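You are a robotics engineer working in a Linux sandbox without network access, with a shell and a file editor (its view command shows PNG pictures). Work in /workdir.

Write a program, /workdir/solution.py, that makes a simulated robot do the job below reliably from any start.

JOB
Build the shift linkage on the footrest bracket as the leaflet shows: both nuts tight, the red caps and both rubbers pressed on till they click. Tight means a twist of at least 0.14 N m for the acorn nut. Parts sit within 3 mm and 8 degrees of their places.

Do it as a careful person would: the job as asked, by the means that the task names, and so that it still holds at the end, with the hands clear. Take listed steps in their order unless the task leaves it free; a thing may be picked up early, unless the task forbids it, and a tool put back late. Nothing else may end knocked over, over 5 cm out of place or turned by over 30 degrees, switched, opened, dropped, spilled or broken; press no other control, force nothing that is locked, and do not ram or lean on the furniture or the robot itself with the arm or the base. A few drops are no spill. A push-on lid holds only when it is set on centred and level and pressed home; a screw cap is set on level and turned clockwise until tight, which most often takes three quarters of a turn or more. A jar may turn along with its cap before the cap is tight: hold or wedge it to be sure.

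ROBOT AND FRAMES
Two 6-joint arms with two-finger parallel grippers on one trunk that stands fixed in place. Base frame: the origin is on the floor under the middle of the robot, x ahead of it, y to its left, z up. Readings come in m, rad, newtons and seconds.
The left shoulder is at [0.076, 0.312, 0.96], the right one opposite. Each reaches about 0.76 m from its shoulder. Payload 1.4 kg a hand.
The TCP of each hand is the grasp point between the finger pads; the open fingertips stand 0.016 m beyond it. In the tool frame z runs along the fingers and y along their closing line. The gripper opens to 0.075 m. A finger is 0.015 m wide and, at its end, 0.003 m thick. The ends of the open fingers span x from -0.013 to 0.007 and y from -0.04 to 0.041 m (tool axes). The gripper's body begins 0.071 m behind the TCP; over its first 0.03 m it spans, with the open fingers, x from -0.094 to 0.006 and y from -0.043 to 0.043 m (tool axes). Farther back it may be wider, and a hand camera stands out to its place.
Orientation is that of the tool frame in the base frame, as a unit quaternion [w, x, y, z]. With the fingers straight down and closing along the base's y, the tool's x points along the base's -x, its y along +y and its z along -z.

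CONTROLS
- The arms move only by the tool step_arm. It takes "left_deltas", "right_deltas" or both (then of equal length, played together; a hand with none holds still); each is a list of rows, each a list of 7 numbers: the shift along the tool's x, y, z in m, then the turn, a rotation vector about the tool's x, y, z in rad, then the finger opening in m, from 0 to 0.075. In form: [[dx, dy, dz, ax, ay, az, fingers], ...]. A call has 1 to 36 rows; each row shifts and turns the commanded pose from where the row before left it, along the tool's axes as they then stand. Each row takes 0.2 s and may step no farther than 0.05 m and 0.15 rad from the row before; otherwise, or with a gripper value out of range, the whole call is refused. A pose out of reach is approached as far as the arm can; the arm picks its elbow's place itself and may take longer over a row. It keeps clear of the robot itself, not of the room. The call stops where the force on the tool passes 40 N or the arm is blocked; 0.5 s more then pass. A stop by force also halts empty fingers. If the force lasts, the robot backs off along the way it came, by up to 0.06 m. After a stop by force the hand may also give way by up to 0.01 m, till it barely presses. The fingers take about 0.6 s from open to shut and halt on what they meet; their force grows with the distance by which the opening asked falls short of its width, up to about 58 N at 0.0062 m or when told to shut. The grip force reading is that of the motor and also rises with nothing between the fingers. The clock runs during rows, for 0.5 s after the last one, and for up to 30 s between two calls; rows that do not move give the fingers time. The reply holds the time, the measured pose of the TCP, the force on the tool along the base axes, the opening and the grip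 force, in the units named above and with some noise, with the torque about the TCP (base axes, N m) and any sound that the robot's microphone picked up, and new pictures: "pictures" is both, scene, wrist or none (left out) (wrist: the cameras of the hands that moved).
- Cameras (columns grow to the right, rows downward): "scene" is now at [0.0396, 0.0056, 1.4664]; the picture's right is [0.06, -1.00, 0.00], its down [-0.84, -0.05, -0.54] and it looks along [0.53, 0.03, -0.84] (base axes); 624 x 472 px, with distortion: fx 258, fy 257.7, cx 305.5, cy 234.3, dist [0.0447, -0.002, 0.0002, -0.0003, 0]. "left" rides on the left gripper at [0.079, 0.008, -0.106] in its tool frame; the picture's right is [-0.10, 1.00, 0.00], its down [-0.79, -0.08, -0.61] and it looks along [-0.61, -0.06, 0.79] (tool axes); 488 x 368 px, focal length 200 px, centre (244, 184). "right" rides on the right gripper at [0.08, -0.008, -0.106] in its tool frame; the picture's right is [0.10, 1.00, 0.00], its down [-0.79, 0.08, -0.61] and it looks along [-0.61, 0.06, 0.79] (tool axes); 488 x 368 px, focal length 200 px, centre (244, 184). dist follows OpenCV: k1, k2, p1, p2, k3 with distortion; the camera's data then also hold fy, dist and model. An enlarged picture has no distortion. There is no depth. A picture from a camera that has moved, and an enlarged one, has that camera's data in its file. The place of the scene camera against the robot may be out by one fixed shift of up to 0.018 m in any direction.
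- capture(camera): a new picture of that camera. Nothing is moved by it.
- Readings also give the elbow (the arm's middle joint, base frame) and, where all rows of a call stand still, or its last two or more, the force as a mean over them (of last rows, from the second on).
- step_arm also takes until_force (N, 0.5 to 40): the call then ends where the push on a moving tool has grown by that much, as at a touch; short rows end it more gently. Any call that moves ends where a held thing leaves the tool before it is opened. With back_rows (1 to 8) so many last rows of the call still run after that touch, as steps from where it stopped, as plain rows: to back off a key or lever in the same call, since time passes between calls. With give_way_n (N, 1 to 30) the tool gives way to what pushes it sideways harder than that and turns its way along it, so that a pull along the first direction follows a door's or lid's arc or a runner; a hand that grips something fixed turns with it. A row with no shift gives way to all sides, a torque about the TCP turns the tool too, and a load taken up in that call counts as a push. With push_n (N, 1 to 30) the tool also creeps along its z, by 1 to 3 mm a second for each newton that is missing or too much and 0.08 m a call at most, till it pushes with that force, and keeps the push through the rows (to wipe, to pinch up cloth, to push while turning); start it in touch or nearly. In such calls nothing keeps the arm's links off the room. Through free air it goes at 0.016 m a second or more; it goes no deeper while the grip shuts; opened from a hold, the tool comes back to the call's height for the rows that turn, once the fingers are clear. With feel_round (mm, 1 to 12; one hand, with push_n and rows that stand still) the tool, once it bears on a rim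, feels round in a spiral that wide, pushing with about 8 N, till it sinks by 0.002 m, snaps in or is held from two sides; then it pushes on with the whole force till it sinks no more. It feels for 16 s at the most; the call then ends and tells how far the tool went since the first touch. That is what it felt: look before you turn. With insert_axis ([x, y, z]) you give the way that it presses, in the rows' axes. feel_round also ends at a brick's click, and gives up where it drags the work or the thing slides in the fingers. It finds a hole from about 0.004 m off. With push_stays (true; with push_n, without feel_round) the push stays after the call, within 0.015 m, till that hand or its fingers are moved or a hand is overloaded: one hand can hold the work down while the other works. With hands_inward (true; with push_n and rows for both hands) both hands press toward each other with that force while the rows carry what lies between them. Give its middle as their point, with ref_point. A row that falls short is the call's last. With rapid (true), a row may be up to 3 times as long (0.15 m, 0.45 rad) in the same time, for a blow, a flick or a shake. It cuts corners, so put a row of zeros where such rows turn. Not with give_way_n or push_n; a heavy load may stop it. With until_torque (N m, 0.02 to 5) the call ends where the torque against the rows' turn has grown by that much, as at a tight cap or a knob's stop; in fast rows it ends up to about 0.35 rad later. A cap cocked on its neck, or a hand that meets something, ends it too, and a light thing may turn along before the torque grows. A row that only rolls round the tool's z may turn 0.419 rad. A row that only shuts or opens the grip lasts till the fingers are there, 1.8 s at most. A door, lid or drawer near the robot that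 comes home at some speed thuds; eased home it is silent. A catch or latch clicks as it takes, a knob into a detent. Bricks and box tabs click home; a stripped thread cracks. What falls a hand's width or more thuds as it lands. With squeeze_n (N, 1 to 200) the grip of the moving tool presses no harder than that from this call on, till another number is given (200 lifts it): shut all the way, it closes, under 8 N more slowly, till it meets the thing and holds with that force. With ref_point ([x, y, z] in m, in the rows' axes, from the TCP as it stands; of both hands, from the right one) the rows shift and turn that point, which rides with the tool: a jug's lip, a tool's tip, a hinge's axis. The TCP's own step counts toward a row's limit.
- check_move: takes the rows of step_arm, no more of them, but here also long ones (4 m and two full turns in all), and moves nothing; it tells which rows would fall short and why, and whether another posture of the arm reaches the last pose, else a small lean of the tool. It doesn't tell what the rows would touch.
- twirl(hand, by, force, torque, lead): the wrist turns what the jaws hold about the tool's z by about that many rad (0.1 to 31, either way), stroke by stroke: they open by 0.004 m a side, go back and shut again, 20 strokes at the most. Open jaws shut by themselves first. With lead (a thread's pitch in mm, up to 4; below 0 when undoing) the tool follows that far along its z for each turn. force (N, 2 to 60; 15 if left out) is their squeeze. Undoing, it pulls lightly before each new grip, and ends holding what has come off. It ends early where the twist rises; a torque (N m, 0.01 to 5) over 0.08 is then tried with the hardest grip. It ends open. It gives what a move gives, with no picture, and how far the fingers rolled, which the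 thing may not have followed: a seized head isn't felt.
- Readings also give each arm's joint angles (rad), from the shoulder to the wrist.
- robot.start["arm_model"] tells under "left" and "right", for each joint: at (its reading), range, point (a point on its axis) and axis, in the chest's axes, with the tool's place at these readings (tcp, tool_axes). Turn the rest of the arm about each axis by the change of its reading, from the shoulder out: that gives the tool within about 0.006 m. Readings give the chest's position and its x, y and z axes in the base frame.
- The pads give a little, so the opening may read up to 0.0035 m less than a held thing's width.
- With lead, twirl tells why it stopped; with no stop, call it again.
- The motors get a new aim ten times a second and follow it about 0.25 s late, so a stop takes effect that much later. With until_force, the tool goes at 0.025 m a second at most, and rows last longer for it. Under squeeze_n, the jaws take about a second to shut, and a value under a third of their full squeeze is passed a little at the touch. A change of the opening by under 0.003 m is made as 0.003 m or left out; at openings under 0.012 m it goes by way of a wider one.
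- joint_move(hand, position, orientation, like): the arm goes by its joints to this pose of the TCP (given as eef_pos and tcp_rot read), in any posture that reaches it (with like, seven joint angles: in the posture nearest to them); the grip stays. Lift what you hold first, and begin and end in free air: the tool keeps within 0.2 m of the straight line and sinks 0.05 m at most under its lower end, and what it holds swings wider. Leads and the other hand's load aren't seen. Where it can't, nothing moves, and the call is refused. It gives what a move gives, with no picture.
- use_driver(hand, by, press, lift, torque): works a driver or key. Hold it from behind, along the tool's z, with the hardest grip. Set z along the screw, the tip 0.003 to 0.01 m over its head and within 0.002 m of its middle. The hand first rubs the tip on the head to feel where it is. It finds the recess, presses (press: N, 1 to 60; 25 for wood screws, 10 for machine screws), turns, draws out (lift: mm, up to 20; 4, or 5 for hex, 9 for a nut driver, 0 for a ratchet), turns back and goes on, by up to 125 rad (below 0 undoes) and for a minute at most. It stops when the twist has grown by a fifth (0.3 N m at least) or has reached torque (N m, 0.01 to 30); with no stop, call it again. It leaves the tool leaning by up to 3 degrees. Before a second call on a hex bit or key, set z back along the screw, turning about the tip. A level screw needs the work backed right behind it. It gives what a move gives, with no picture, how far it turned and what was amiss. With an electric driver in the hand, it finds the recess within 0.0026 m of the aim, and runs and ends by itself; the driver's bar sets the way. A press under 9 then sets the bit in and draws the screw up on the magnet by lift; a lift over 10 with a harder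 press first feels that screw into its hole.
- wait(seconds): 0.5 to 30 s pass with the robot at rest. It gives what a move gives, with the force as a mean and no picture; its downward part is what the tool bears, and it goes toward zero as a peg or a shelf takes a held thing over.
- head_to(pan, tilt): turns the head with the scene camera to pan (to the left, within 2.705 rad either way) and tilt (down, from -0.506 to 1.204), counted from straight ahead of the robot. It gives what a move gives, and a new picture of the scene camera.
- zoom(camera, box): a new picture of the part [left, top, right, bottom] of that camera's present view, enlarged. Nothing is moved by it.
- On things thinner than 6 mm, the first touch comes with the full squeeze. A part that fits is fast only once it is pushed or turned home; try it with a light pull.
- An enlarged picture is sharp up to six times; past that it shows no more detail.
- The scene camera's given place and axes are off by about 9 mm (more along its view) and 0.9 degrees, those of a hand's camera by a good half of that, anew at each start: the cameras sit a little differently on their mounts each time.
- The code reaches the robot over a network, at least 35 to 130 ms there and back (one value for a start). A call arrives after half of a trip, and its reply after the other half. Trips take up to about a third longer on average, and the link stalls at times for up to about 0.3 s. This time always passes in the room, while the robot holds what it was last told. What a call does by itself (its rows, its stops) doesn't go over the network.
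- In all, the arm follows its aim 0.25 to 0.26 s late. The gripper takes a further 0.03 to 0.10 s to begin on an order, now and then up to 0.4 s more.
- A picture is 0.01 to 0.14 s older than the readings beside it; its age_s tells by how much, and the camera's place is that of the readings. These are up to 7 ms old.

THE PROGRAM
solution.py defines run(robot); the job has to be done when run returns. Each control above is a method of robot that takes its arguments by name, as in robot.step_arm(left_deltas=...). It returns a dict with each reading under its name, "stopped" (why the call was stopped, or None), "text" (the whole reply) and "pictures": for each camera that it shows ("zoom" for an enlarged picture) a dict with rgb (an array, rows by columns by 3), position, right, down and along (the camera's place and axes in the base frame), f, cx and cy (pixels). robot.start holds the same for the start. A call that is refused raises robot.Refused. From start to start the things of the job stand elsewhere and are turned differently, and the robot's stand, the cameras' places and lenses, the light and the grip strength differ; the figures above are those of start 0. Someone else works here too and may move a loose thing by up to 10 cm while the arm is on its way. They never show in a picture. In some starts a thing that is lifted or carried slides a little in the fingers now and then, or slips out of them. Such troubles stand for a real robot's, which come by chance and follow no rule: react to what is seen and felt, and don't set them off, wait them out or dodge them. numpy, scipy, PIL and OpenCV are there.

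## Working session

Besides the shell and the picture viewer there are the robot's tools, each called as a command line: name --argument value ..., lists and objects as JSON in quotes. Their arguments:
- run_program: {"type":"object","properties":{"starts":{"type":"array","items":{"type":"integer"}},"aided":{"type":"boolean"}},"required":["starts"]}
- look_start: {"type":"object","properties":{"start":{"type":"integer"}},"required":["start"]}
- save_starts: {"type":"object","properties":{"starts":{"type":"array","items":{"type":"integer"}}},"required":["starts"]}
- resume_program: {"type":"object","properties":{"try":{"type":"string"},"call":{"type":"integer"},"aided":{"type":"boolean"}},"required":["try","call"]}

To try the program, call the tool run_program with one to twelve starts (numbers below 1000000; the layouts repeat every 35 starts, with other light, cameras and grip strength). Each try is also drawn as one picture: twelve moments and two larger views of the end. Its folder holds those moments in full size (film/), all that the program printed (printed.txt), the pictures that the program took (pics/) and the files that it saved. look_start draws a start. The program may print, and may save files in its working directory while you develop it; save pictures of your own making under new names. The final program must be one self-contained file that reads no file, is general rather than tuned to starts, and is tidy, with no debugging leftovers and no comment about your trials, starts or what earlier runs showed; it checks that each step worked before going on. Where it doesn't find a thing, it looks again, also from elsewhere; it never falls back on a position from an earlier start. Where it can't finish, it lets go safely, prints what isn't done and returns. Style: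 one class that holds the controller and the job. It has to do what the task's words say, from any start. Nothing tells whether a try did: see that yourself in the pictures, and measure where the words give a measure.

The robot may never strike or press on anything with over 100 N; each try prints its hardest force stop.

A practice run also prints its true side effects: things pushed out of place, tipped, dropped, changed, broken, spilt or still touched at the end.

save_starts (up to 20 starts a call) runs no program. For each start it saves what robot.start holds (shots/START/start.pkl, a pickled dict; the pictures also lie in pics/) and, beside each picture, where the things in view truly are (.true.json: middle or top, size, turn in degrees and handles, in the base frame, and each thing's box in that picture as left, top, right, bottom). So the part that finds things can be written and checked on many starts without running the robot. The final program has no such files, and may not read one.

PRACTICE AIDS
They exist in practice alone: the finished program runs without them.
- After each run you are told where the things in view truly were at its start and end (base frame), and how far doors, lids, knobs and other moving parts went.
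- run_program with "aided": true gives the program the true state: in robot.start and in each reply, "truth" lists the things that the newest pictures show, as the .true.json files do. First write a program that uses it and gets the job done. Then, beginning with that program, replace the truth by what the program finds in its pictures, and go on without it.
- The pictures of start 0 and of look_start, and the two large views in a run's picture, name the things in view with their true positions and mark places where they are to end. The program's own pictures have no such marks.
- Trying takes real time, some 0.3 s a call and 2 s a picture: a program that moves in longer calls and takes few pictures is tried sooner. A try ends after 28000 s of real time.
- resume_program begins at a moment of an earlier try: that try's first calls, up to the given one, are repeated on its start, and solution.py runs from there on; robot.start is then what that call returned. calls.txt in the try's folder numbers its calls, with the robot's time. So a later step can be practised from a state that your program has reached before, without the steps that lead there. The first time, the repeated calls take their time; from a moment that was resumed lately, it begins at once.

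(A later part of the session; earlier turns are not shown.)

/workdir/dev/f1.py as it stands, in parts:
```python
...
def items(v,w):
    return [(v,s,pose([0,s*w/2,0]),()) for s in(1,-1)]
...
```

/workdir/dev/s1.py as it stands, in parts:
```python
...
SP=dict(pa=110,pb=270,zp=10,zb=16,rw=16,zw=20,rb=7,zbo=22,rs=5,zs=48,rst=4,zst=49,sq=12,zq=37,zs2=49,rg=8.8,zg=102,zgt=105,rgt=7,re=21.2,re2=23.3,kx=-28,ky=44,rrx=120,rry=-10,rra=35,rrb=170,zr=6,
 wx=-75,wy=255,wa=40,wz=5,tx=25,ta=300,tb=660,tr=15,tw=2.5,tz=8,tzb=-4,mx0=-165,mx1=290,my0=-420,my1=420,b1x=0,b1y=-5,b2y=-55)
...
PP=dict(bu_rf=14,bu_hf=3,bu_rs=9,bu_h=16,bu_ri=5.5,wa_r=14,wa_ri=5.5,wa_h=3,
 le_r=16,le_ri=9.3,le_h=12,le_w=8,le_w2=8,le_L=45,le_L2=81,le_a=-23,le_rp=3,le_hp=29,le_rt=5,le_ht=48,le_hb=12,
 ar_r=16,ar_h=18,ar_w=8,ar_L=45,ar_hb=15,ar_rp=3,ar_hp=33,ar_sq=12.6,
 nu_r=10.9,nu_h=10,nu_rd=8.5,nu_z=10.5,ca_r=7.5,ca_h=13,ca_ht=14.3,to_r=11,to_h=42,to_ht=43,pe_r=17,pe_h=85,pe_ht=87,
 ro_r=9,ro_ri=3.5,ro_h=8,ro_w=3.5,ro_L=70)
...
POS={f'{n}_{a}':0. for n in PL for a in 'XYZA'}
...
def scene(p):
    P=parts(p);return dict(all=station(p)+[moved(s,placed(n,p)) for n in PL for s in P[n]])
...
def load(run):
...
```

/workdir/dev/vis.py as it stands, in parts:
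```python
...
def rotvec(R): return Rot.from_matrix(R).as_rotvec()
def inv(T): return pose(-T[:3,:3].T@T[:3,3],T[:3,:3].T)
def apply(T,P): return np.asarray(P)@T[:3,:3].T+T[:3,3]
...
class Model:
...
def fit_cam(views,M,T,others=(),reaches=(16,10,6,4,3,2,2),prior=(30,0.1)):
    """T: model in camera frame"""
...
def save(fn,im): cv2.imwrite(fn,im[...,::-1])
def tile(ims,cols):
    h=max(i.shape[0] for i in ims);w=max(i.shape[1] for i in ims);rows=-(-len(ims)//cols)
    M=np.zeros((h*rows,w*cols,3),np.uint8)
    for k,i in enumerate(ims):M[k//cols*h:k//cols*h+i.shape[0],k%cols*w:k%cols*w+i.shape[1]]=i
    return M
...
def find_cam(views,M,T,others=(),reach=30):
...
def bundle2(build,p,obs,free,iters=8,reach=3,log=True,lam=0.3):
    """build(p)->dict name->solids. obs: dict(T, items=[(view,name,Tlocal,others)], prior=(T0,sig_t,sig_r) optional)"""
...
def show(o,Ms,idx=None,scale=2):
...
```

View /workdir/tmp/a.png

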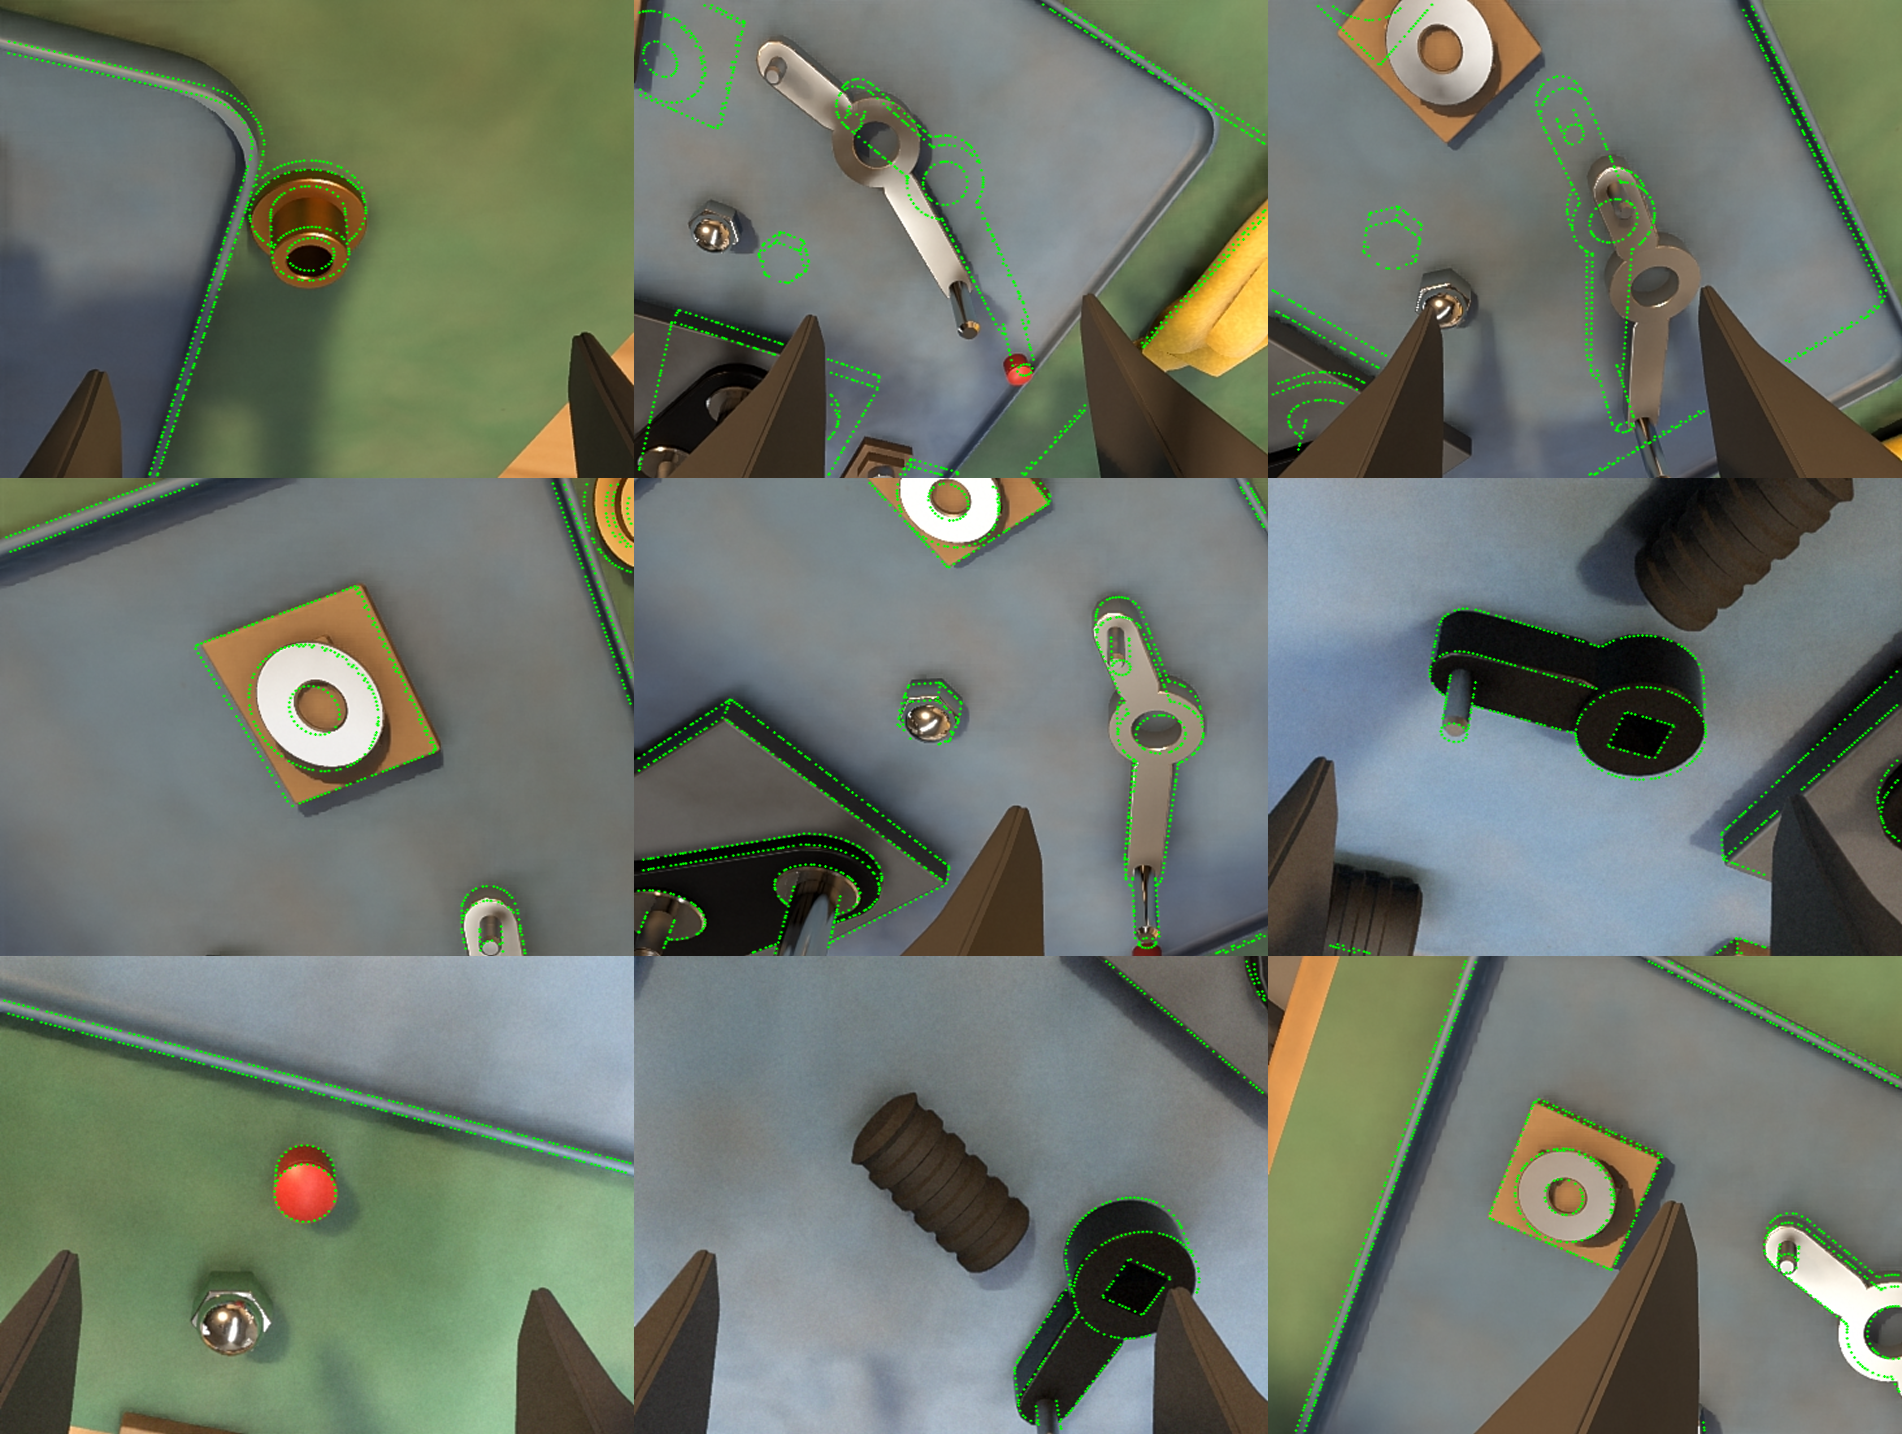

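```bash
cd /workdir/dev; cat > s2.py <<'E'
from s1 import *
obs=load('005_start0')+load('004_start0')[::2];p={**SP,**PP,**POS};Ms={k:Model(v) for k,v in scene(p).items()}
for o in obs:
    o['T0']=o['T'];vs=[i[0] for i in o['items']]
    o['T'],o['sc']=max([fit_cam(vs,Ms['all'],o['T'],o['occ'],reaches=(8,6,4,3,2,2)),find_cam(vs,Ms['all'],o['T'],o['occ'],reach=30)],key=lambda x:x[1])
free=[k for k in p if k[:2] not in('to','pe','mx','my') and k not in('tzb','ca_ht','washer_A','bushing_A','cap_A','nut_Z','cap_Z','bushing_Z','lever_Z','arm_Z','zw')]
p=bundle2(scene,p,[o for o in obs if o['sc']>.5],free,iters=9,reach=3,lam=1)
Ms={k:Model(v) for k,v in scene(p).items()}
for o in obs:
    vs=[i[0] for i in o['items']]
    o['T'],o['sc']=max([fit_cam(vs,Ms['all'],o['T'],o['occ'],reaches=(4,3,2,2)),fit_cam(vs,Ms['all'],o['T0'],o['occ'],reaches=(8,6,4,3,2,2)),find_cam(vs,Ms['all'],o['T0'],o['occ'],reach=30)],key=lambda x:x[1])
    C,C0=inv(o['T']),inv(o['T0']);print(o['h'],round(float(o['sc']),2),apply(C,[0,0,200])-apply(C0,[0,0,200]),np.degrees(rotvec(C[:3,:3]@C0[:3,:3].T)),np.array(o['r'][o['h']+'_joint angles']))
p=bundle2(scene,p,[o for o in obs if o['sc']>.6],free,iters=9,reach=2,lam=1)
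print({k:round(float(x),2) for k,x in p.items() if k in free})
pickle.dump((p,[(o['T'],o['sc']) for o in obs]),open('../tmp/scene.pkl','wb'))
Ms={k:Model(v) for k,v in scene(p).items()}
save('../tmp/a.png',tile([show(obs[i],Ms,[1],1.3)[0] for i in(4,6,9,13,17,21,25,37,40)],3))
E
time python3 s2.py
```

```text
2 med 0.469 1.08
5 med 0.336 0.34
8 med 0.319 0.21
left 0.82 [ 6.57  1.45 -0.54] [-0.09 -0.8   0.19] [-0.26  0.55  0.    1.68  0.9   1.57 -1.42]
left 0.55 [1.69 5.8  3.56] [ 0.84 -1.46  0.46] [-0.25  0.73  0.    1.41  1.08  1.62 -0.62]
left 0.62 [-0.65  6.87  4.95] [0.12 0.41 0.11] [-0.41  0.75  0.    1.4   1.09  1.51  0.61]
left 0.82 [ 0.18  7.37 -0.46] [-0.56 -0.29  0.5 ] [-0.41  0.57  0.    1.67  0.9   1.57  1.42]
left 0.66 [3.26 9.67 5.51] [-0.1   0.21  0.54] [-0.33  0.34  0.    2.05  0.46  1.58  0.  ]
left 0.8 [-2.59 -2.85 -2.74] [ 0.68 -0.32  0.15] [ 0.02  1.07  0.    0.72  1.34  1.57 -1.44]
left 0.47 [23.41 -4.16 21.39] [ 0.8  -3.52 -1.24] [ 0.02  1.27  0.    0.35  1.54  1.57 -1.04]
left 0.79 [-7.19 -2.35 -3.08] [ 0.87 -0.55  0.  ] [-0.    1.26  0.    0.35  1.54  1.51 -1.39]
left 0.79 [-8.79 -2.43 -4.4 ] [ 0.92 -0.35 -0.11] [-0.    1.26  0.    0.35  1.55  1.5  -1.42]
left 0.39 [-32.52   3.02 -24.67] [-0.02  3.03  0.73] [ 0.03  0.88  0.    1.13  0.98  1.62 -0.62]
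left 0.86 [ 0.29 -3.7  -2.  ] [ 0.52 -1.17 -0.1 ] [-0.07  0.78  0.    1.1   1.31  1.8  -2.05]
left 0.88 [-0.59  0.25 -3.6 ] [ 0.52 -0.58  0.26] [-0.02  0.97  0.    0.79  1.48  1.89 -1.19]
left 0.86 [-0.73 -1.37 -3.49] [ 0.38 -0.54 -0.01] [-0.02  1.02  0.    0.71  1.52  1.89 -1.04]
left 0.86 [-2.61  0.85 -1.91] [ 0.16 -0.29  0.19] [-0.1   1.04  0.    0.62  1.52  1.81 -0.34]
left 0.79 [-1.06 -0.89 -2.88] [ 0.32 -0.73 -0.03] [-0.2   0.94  0.    0.76  1.52  1.55 -1.79]
left 0.84 [ 0.16 -1.12 -0.73] [ 0.7  -1.1   0.19] [-0.1   0.7   0.    1.11  1.41  1.68 -2.05]
left 0.81 [ 0.79 -0.09 -1.84] [ 0.91 -0.58  0.3 ] [-0.05  0.86  0.    0.85  1.53  1.77 -1.2 ]
left 0.8 [2.55 2.77 2.18] [ 0.63 -0.19  0.06] [-0.22  0.51  0.    1.36  1.1   1.5  -0.69]
left 0.8 [1.  1.5 1.3] [ 0.88 -0.13  0.1 ] [-0.25  0.59  0.    1.21  1.25  1.43 -1.1 ]
left 0.82 [1.38 4.45 3.15] [ 0.24 -0.12  0.5 ] [-0.19  0.46  0.    1.44  1.01  1.61 -0.27]
right 0.82 [-1.15 -0.67  3.92] [ 0.62 -0.71 -0.09] [0.3  1.09 0.   0.67 1.37 1.57 1.44]
right 0.76 [ 2.74 -0.03  4.49] [ 0.28 -0.41 -0.12] [0.35 0.72 0.   1.4  0.73 1.57 0.  ]
right 0.8 [ 2.67 -0.43  3.77] [ 0.3  -0.34 -0.01] [0.39 0.73 0.   1.35 0.78 1.69 0.42]
right 0.7 [1.29 2.4  4.56] [ 0.06 -0.47  0.09] [ 0.31  0.73  0.    1.36  0.77  1.45 -0.41]
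right 0.8 [ 2.2  -2.12  4.06] [ 0.44 -0.17 -0.27] [0.42 0.8  0.   1.23 0.91 1.79 0.84]
right 0.85 [ 1.   -0.61  5.77] [ 1.89 -0.38 -0.56] [-0.01  0.77  0.    1.33  1.04  1.57  1.43]
right 0.56 [  1.82  -0.08 -13.14] [ 2.42 -3.12 -0.21] [-0.02  0.99  0.    0.95  1.28  1.51  0.63]
right 0.61 [0.62 4.2  5.72] [-0.16  0.04 -0.2 ] [ 0.13  1.    0.    0.94  1.29  1.62 -0.62]
right 0.62 [-0.14  5.78  6.28] [-0.63 -0.87 -0.02] [ 0.13  0.78  0.    1.33  1.04  1.57 -1.43]
right 0.69 [1.6  4.29 6.89] [-0.08 -0.6  -0.56] [ 0.06  0.52  0.    1.78  0.55  1.56 -0.  ]
right 0.86 [ 2.35 -2.26  3.86] [ 0.65 -0.63 -0.36] [0.35 0.81 0.   1.22 1.11 1.57 1.43]
right 0.82 [ 2.41 -1.31  3.5 ] [ 0.41 -0.43 -0.42] [0.35 1.06 0.   0.79 1.37 1.51 0.63]
right 0.76 [1.61 1.38 1.55] [ 0.   -0.22 -0.57] [ 0.48  1.07  0.    0.77  1.38  1.62 -0.62]
right 0.63 [0.29 3.54 4.08] [ 0.26 -0.09 -0.28] [ 0.48  0.83  0.    1.22  1.11  1.57 -1.43]
right 0.76 [2.69 2.12 3.05] [ 0.16 -0.35  0.12] [ 0.42  0.55  0.    1.71  0.59  1.56 -0.  ]
left 0.8 [-2.13  1.47  1.55] [-0.23 -0.7   0.16] [0.15 0.74 0.   1.07 1.31 1.73 1.14]
left 0.86 [0.82 0.53 5.35] [-0.24 -0.31 -0.24] [0.25 0.3  0.   1.61 0.94 1.58 0.65]
left 0.87 [-0.93 -0.91  0.43] [-0.11 -0.44  0.02] [0.41 0.74 0.   1.03 1.43 1.59 0.54]
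left 0.87 [-0.36 -0.91  1.59] [-0.12 -0.23  0.02] [0.49 0.58 0.   1.35 0.94 1.45 0.77]
left 0.85 [1.17 1.28 1.46] [ 0.29 -0.15  0.29] [ 0.34  0.68  0.    1.19  1.14  1.57 -0.13]
left 0.9 [-1.8  -1.08  0.2 ] [ 0.29 -0.46  0.01] [0.65 0.73 0.   0.97 1.17 1.33 0.1 ]
left 0.86 [-1.53 -1.75  0.66] [-0.01 -0.19  0.37] [0.68 0.77 0.   1.05 1.19 1.77 0.31]
left 0.43 [ 3.21 -0.87  4.39] [-0.01 -0.66 -0.22] [0.24 1.13 0.   0.44 1.5  1.3  0.67]
left 0.87 [-2.02  1.34 -0.77] [ 0.35 -0.24  0.19] [ 0.47  0.81  0.    0.83  1.4   1.53 -0.01]
left 0.85 [-0.32  0.04  0.95] [-0.41 -0.63  0.01] [0.28 0.7  0.   1.12 1.4  1.67 1.03]
left 0.87 [-1.63  1.03 -1.32] [ 0.48 -0.31  0.05] [ 0.52  0.77  0.    0.92  1.25  1.23 -0.28]
right 0.85 [-0.14 -0.3   0.35] [-0.36 -0.3  -0.21] [0.76 0.73 0.   1.05 1.22 1.79 0.01]
right 0.84 [-0.77 -0.62  0.58] [-0.23 -0.38 -0.22] [ 0.71  0.55  0.    1.24  1.05  1.65 -0.45]
right 0.81 [-0.96  0.57  1.85] [0.08 0.   0.02] [0.66 0.77 0.   0.93 1.39 1.79 0.67]
right 0.85 [ 0.27 -1.19  2.05] [-0.13 -0.11 -0.12] [0.66 0.69 0.   1.05 1.15 1.48 0.16]
right 0.87 [-0.25  0.63  1.49] [ 0.08 -0.32  0.14] [0.59 0.72 0.   1.07 1.22 1.49 0.35]
right 0.82 [-0.1  -1.17  2.66] [ 0.08  0.11 -0.23] [0.65 0.73 0.   1.03 1.26 1.88 0.79]
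right 0.87 [-0.45  0.16  2.83] [ 0.41 -0.11 -0.13] [0.55 0.75 0.   1.02 1.36 1.69 1.02]
right 0.77 [-2.02 -0.1   0.56] [-0.3  -0.46 -0.14] [ 0.63  1.05  0.    0.53  1.5   1.23 -1.09]
right 0.86 [-1.66  0.84  3.04] [ 0.33 -0.16  0.27] [0.58 0.52 0.   1.31 1.15 1.84 1.17]
right 0.81 [-1.55  0.11  2.74] [-0.21 -0.6  -0.07] [ 0.55  0.76  0.    0.93  1.06  1.54 -0.65]
right 0.85 [ 0.47 -0.68  1.61] [-0.16 -0.02 -0.03] [0.7  0.62 0.   1.3  0.94 1.77 0.12]
2 med 0.327 0.16
5 med 0.292 0.11
8 med 0.285 0.08
{'pa': 109.44, 'pb': 268.62, 'zp': 11.22, 'zb': 18.44, 'rw': 15.75, 'rb': 6.97, 'zbo': 23.96, 'rs': 5.03, 'zs': 50.41, 'rst': 4.03, 'zst': 52.67, 'sq': 12.04, 'zq': 39.25, 'zs2': 52.29, 'rg': 8.73, 'zg': 104.62, 'zgt': 103.08, 'rgt': 6.96, 're': 21.13, 're2': 23.28, 'kx': -27.7, 'ky': 44.39, 'rrx': 118.63, 'rry': -10.34, 'rra': 34.84, 'rrb': 169.63, 'zr': 6.49, 'wx': -75.22, 'wy': 254.46, 'wa': 39.48, 'wz': 5.86, 'tx': 24.03, 'ta': 297.39, 'tb': 656.52, 'tr': 19.45, 'tw': 2.05, 'tz': 4.86, 'b1x': 0.02, 'b1y': -4.95, 'b2y': -54.89, 'bu_rf': 13.62, 'bu_hf': 1.85, 'bu_rs': 8.77, 'bu_h': 13.59, 'bu_ri': 5.34, 'wa_r': 13.74, 'wa_ri': 5.81, 'wa_h': 0.16, 'le_r': 17.84, 'le_ri': 9.32, 'le_h': 10.16, 'le_w': 7.46, 'le_w2': 7.47, 'le_L': 44.69, 'le_L2': 81.16, 'le_a': -21.96, 'le_rp': 3.01, 'le_hp': 25.61, 'le_rt': 4.93, 'le_ht': 45.84, 'le_hb': 9.51, 'ar_r': 15.83, 'ar_h': 16.41, 'ar_w': 8.24, 'ar_L': 43.98, 'ar_hb': 13.48, 'ar_rp': 2.54, 'ar_hp': 30.16, 'ar_sq': 11.83, 'nu_r': 10.97, 'nu_h': 9.62, 'nu_rd': 7.49, 'nu_z': 10.18, 'ca_r': 7.43, 'ca_h': 11.35, 'ro_r': 9.03, 'ro_ri': 3.02, 'ro_h': 6.64, 'ro_w': -0.0, 'ro_L': 69.82, 'bushing_X': -0.1, 'bushing_Y': -1.41, 'lever_X': -1.64, 'lever_Y': -1.91, 'lever_A': 0.08, 'washer_X': -0.07, 'washer_Y': -0.73, 'washer_Z': 0.57, 'arm_X': -1.16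, 'arm_Y': -0.13, 'arm_A': 0.25, 'rod_X': -0.2, 'rod_Y': 0.0, 'rod_Z': -1.53, 'rod_A': 0.0, 'nut_X': -0.51, 'nut_Y': 0.23, 'nut_A': -0.02, 'cap_X': -2.0, 'cap_Y': 2.47}
real	4m27.400s
user	5m21.454s
sys	0m0.943s
```

View /workdir/tmp/a.png

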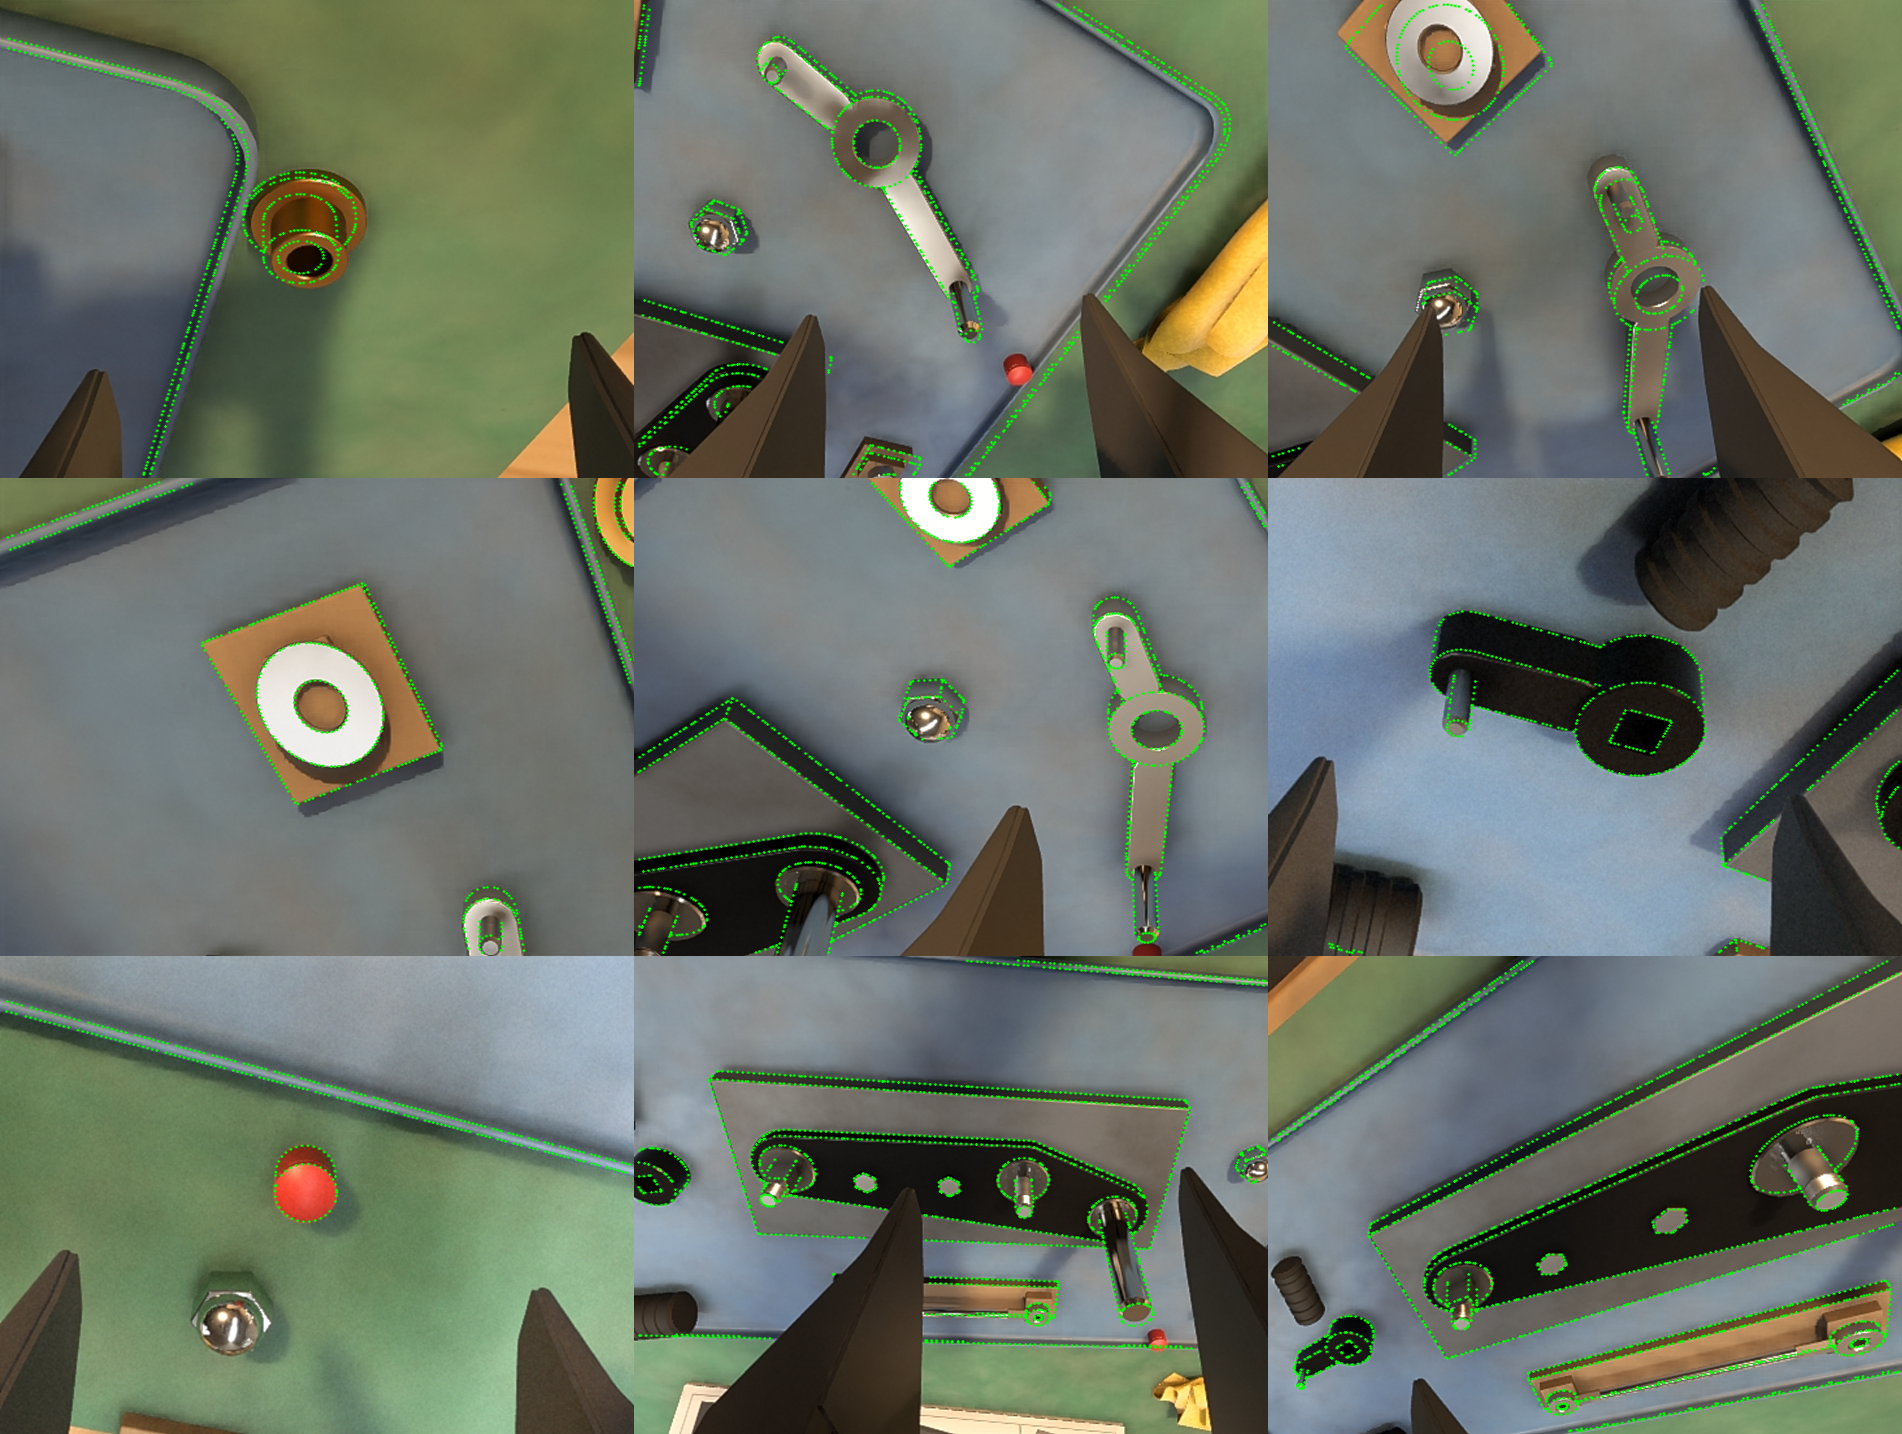

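```bash
cd /workdir && ls -la . dev tmp runs shots/0 | head -120 && cat dev/base.py
```

```text
.:
total 44
drwxr-xr-x  8 agent agent 4096 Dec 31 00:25 .
drwxr-xr-x 22 root  root  4096 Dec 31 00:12 ..
drwxr-xr-x  2 agent agent 4096 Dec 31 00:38 dev
-rw-r--r--  1 agent agent  474 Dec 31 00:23 mont.py
drwxr-xr-x  2 agent agent 4096 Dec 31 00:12 pics
drwxr-xr-x  6 agent agent 4096 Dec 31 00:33 runs
drwxr-xr-x 22 agent agent 4096 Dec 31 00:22 shots
-rw-r--r--  1 agent agent 5533 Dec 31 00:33 solution.py
drwxr-xr-x  3 agent agent 4096 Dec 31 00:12 start0
drwxr-xr-x  2 agent agent 4096 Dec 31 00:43 tmp

dev:
total 80
drwxr-xr-x 2 agent agent  4096 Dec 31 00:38 .
drwxr-xr-x 8 agent agent  4096 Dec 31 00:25 ..
-rw-r--r-- 1 agent agent  3090 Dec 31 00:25 base.py
-rw-r--r-- 1 agent agent  1274 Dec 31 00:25 e1.py
-rw-r--r-- 1 agent agent  1127 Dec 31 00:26 e2.py
-rw-r--r-- 1 agent agent  2443 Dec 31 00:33 e3.py
-rw-r--r-- 1 agent agent  2746 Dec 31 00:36 f1.py
-rw-r--r-- 1 agent agent  1929 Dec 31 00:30 m1.py
-rw-r--r-- 1 agent agent  1036 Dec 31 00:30 m2.py
-rw-r--r-- 1 agent agent   567 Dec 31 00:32 m3.py
-rw-r--r-- 1 agent agent  1856 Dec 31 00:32 m4.py
-rw-r--r-- 1 agent agent  1018 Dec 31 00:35 m5.py
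-rw-r--r-- 1 agent agent   584 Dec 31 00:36 m6.py
-rw-r--r-- 1 agent agent  6033 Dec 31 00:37 s1.py
-rw-r--r-- 1 agent agent  1437 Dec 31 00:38 s2.py
-rw-r--r-- 1 agent agent 12677 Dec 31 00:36 vis.py

runs:
total 24
drwxr-xr-x 6 agent agent 4096 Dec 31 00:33 .
drwxr-xr-x 8 agent agent 4096 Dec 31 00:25 ..
drwxr-xr-x 4 agent agent 4096 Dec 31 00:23 002_start0
drwxr-xr-x 4 agent agent 4096 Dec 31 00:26 003_start0
drwxr-xr-x 4 agent agent 4096 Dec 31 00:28 004_start0
drwxr-xr-x 4 agent agent 4096 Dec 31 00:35 005_start0

shots/0:
total 1932
drwxr-xr-x  3 agent agent    4096 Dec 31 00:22 .
drwxr-xr-x 22 agent agent    4096 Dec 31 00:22 ..
drwxr-xr-x  2 agent agent    4096 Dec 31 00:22 pics
-rw-r--r--  1 agent agent 1965923 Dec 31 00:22 start.pkl

tmp:
total 16256
drwxr-xr-x 2 agent agent    4096 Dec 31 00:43 .
drwxr-xr-x 8 agent agent    4096 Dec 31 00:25 ..
-rw-r--r-- 1 agent agent 3229274 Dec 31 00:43 a.png
-rw-r--r-- 1 agent agent 4973910 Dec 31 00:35 b.png
-rw-r--r-- 1 agent agent    7221 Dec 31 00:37 fing.pkl
-rw-r--r-- 1 agent agent   52423 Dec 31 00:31 obs2.pkl
-rw-r--r-- 1 agent agent  361251 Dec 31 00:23 s0.png
-rw-r--r-- 1 agent agent  454577 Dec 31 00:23 s1.png
-rw-r--r-- 1 agent agent  416632 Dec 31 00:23 s10.png
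-rw-r--r-- 1 agent agent  394451 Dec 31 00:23 s11.png
-rw-r--r-- 1 agent agent  442824 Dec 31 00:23 s12.png
-rw-r--r-- 1 agent agent  397504 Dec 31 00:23 s13.png
-rw-r--r-- 1 agent agent  404598 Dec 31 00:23 s14.png
-rw-r--r-- 1 agent agent  409240 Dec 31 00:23 s15.png
-rw-r--r-- 1 agent agent  396798 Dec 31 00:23 s16.png
-rw-r--r-- 1 agent agent  476837 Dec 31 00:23 s17.png
-rw-r--r-- 1 agent agent  370286 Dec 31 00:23 s18.png
-rw-r--r-- 1 agent agent  399124 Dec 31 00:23 s19.png
-rw-r--r-- 1 agent agent  447092 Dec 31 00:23 s2.png
-rw-r--r-- 1 agent agent  386274 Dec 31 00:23 s3.png
-rw-r--r-- 1 agent agent  378759 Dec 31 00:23 s4.png
-rw-r--r-- 1 agent agent  475206 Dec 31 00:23 s5.png
-rw-r--r-- 1 agent agent  450487 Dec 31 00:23 s6.png
-rw-r--r-- 1 agent agent  379343 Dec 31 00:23 s7.png
-rw-r--r-- 1 agent agent  395449 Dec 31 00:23 s8.png
-rw-r--r-- 1 agent agent  474121 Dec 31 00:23 s9.png
-rw-r--r-- 1 agent agent   13810 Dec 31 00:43 scene.pkl
import numpy as np, pickle, time, os
from scipy.spatial.transform import Rotation as Rot
def T_of(p,R):
    T=np.eye(4);T[:3,:3]=R;T[:3,3]=p;return T
def rotv(v): return Rot.from_rotvec(v).as_matrix()
def logR(R): return Rot.from_matrix(R).as_rotvec()
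DOWN=np.diag([-1.,1,-1])
def down(yaw=0,tilt=0): return rotv([0,0,yaw])@DOWN@rotv([0,tilt,0])
class Kin:
    def __init__(s,m,chest):
        k=[0,1,3,4,5,6]
        s.at=np.array(m['at'])[k]; s.rng=np.array(m['range'])[k]
        s.pt=np.array(m['point'])[k]+chest; s.ax=np.array(m['axis'])[k]; s.ax/=np.linalg.norm(s.ax,axis=1)[:,None]
        s.T0=T_of(np.array(m['tcp'])+chest,Rot.from_matrix(np.array(m['tool_axes']).T).as_matrix())
    def fk(s,q,jac=False):
        T=np.eye(4);A=[];P=[]
        for a,p,d in zip(s.ax,s.pt,q-s.at):
            A.append(T[:3,:3]@a);P.append(T[:3,:3]@p+T[:3,3])
            R=rotv(a*d);T=T@T_of(p-R@p,R)
        T=T@s.T0
        if not jac: return T
        A=np.array(A);P=np.array(P)
        return T,np.vstack([np.cross(A,T[:3,3]-P).T,A.T])
    def ik(s,T,q):
        q=q.copy()
        for i in range(80):
            C,J=s.fk(q,True)
            e=np.r_[T[:3,3]-C[:3,3],0.3*logR(T[:3,:3]@C[:3,:3].T)]
            if np.linalg.norm(e)<1e-5:break
            J[3:]*=0.3
            d=np.linalg.solve(J.T@J+1e-4*np.eye(6),J.T@e)
            q=np.clip(q+d*min(1,0.4/np.abs(d).max()),s.rng[:,0],s.rng[:,1])
        return q,np.linalg.norm(e)
class Dev:
    def __init__(s,robot):
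        s.robot=robot;s.r=robot.start;s.log=[]
        s.cmd={h:s.pose(h) for h in('left','right')}
        s.w={h:0.075 for h in('left','right')}
        if 'arm_model' in s.r:
            s.kin={h:Kin(s.r['arm_model'][h],np.array(s.r['chest position'])) for h in s.cmd}
        s.log.append(('start',{},robot.start))
    def call(s,name,**kw):
        r=getattr(s.robot,name)(**kw)
        s.r={**s.r,**r}
        s.log.append((name,kw,r,{h:s.cmd[h].copy() for h in s.cmd},{k:v for k,v in s.r.items() if k not in('pictures','text','truth','arm_model')}))
        return r
    def pose(s,h):
        w,x,y,z=s.r[h+'_tcp_rot'];return T_of(s.r[h+'_eef_pos'],Rot.from_quat([x,y,z,w]).as_matrix())
    def q(s,h): return np.array(s.r[h+'_joint angles'])[[0,1,3,4,5,6]]
    def go(s,h,p,R,w=None,v=0.03,a=0.12,hold=0,**kw):
        if w is not None:s.w[h]=w
        C=s.cmd[h];dp=np.array(p)-C[:3,3];dr=logR(C[:3,:3].T@R)
        n=int(max(1,np.ceil(np.linalg.norm(dp)/v),np.ceil(np.linalg.norm(dr)/a)))
        rows=[];Rk=C[:3,:3]
        for i in range(n):
            rows.append([*(Rk.T@dp/n),*(dr/n),s.w[h]]);Rk=Rk@rotv(dr/n)
        rows+=[[0]*6+[s.w[h]]]*hold
        s.cmd[h]=T_of(p,R)
        for i in range(0,len(rows),36):
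            r=s.call('step_arm',**{h+'_deltas':[list(map(float,x)) for x in rows[i:i+36]]},**kw)
            if r['stopped']:print('STOP',r['stopped']);break
        return r
    def err(s,h):
        T=s.pose(h);C=s.cmd[h]
        return np.round(1000*(T[:3,3]-C[:3,3]),1),np.round(np.degrees(logR(T[:3,:3]@C[:3,:3].T)),2)
    def save(s):
        pickle.dump(s.log,open('log.pkl','wb'))
```

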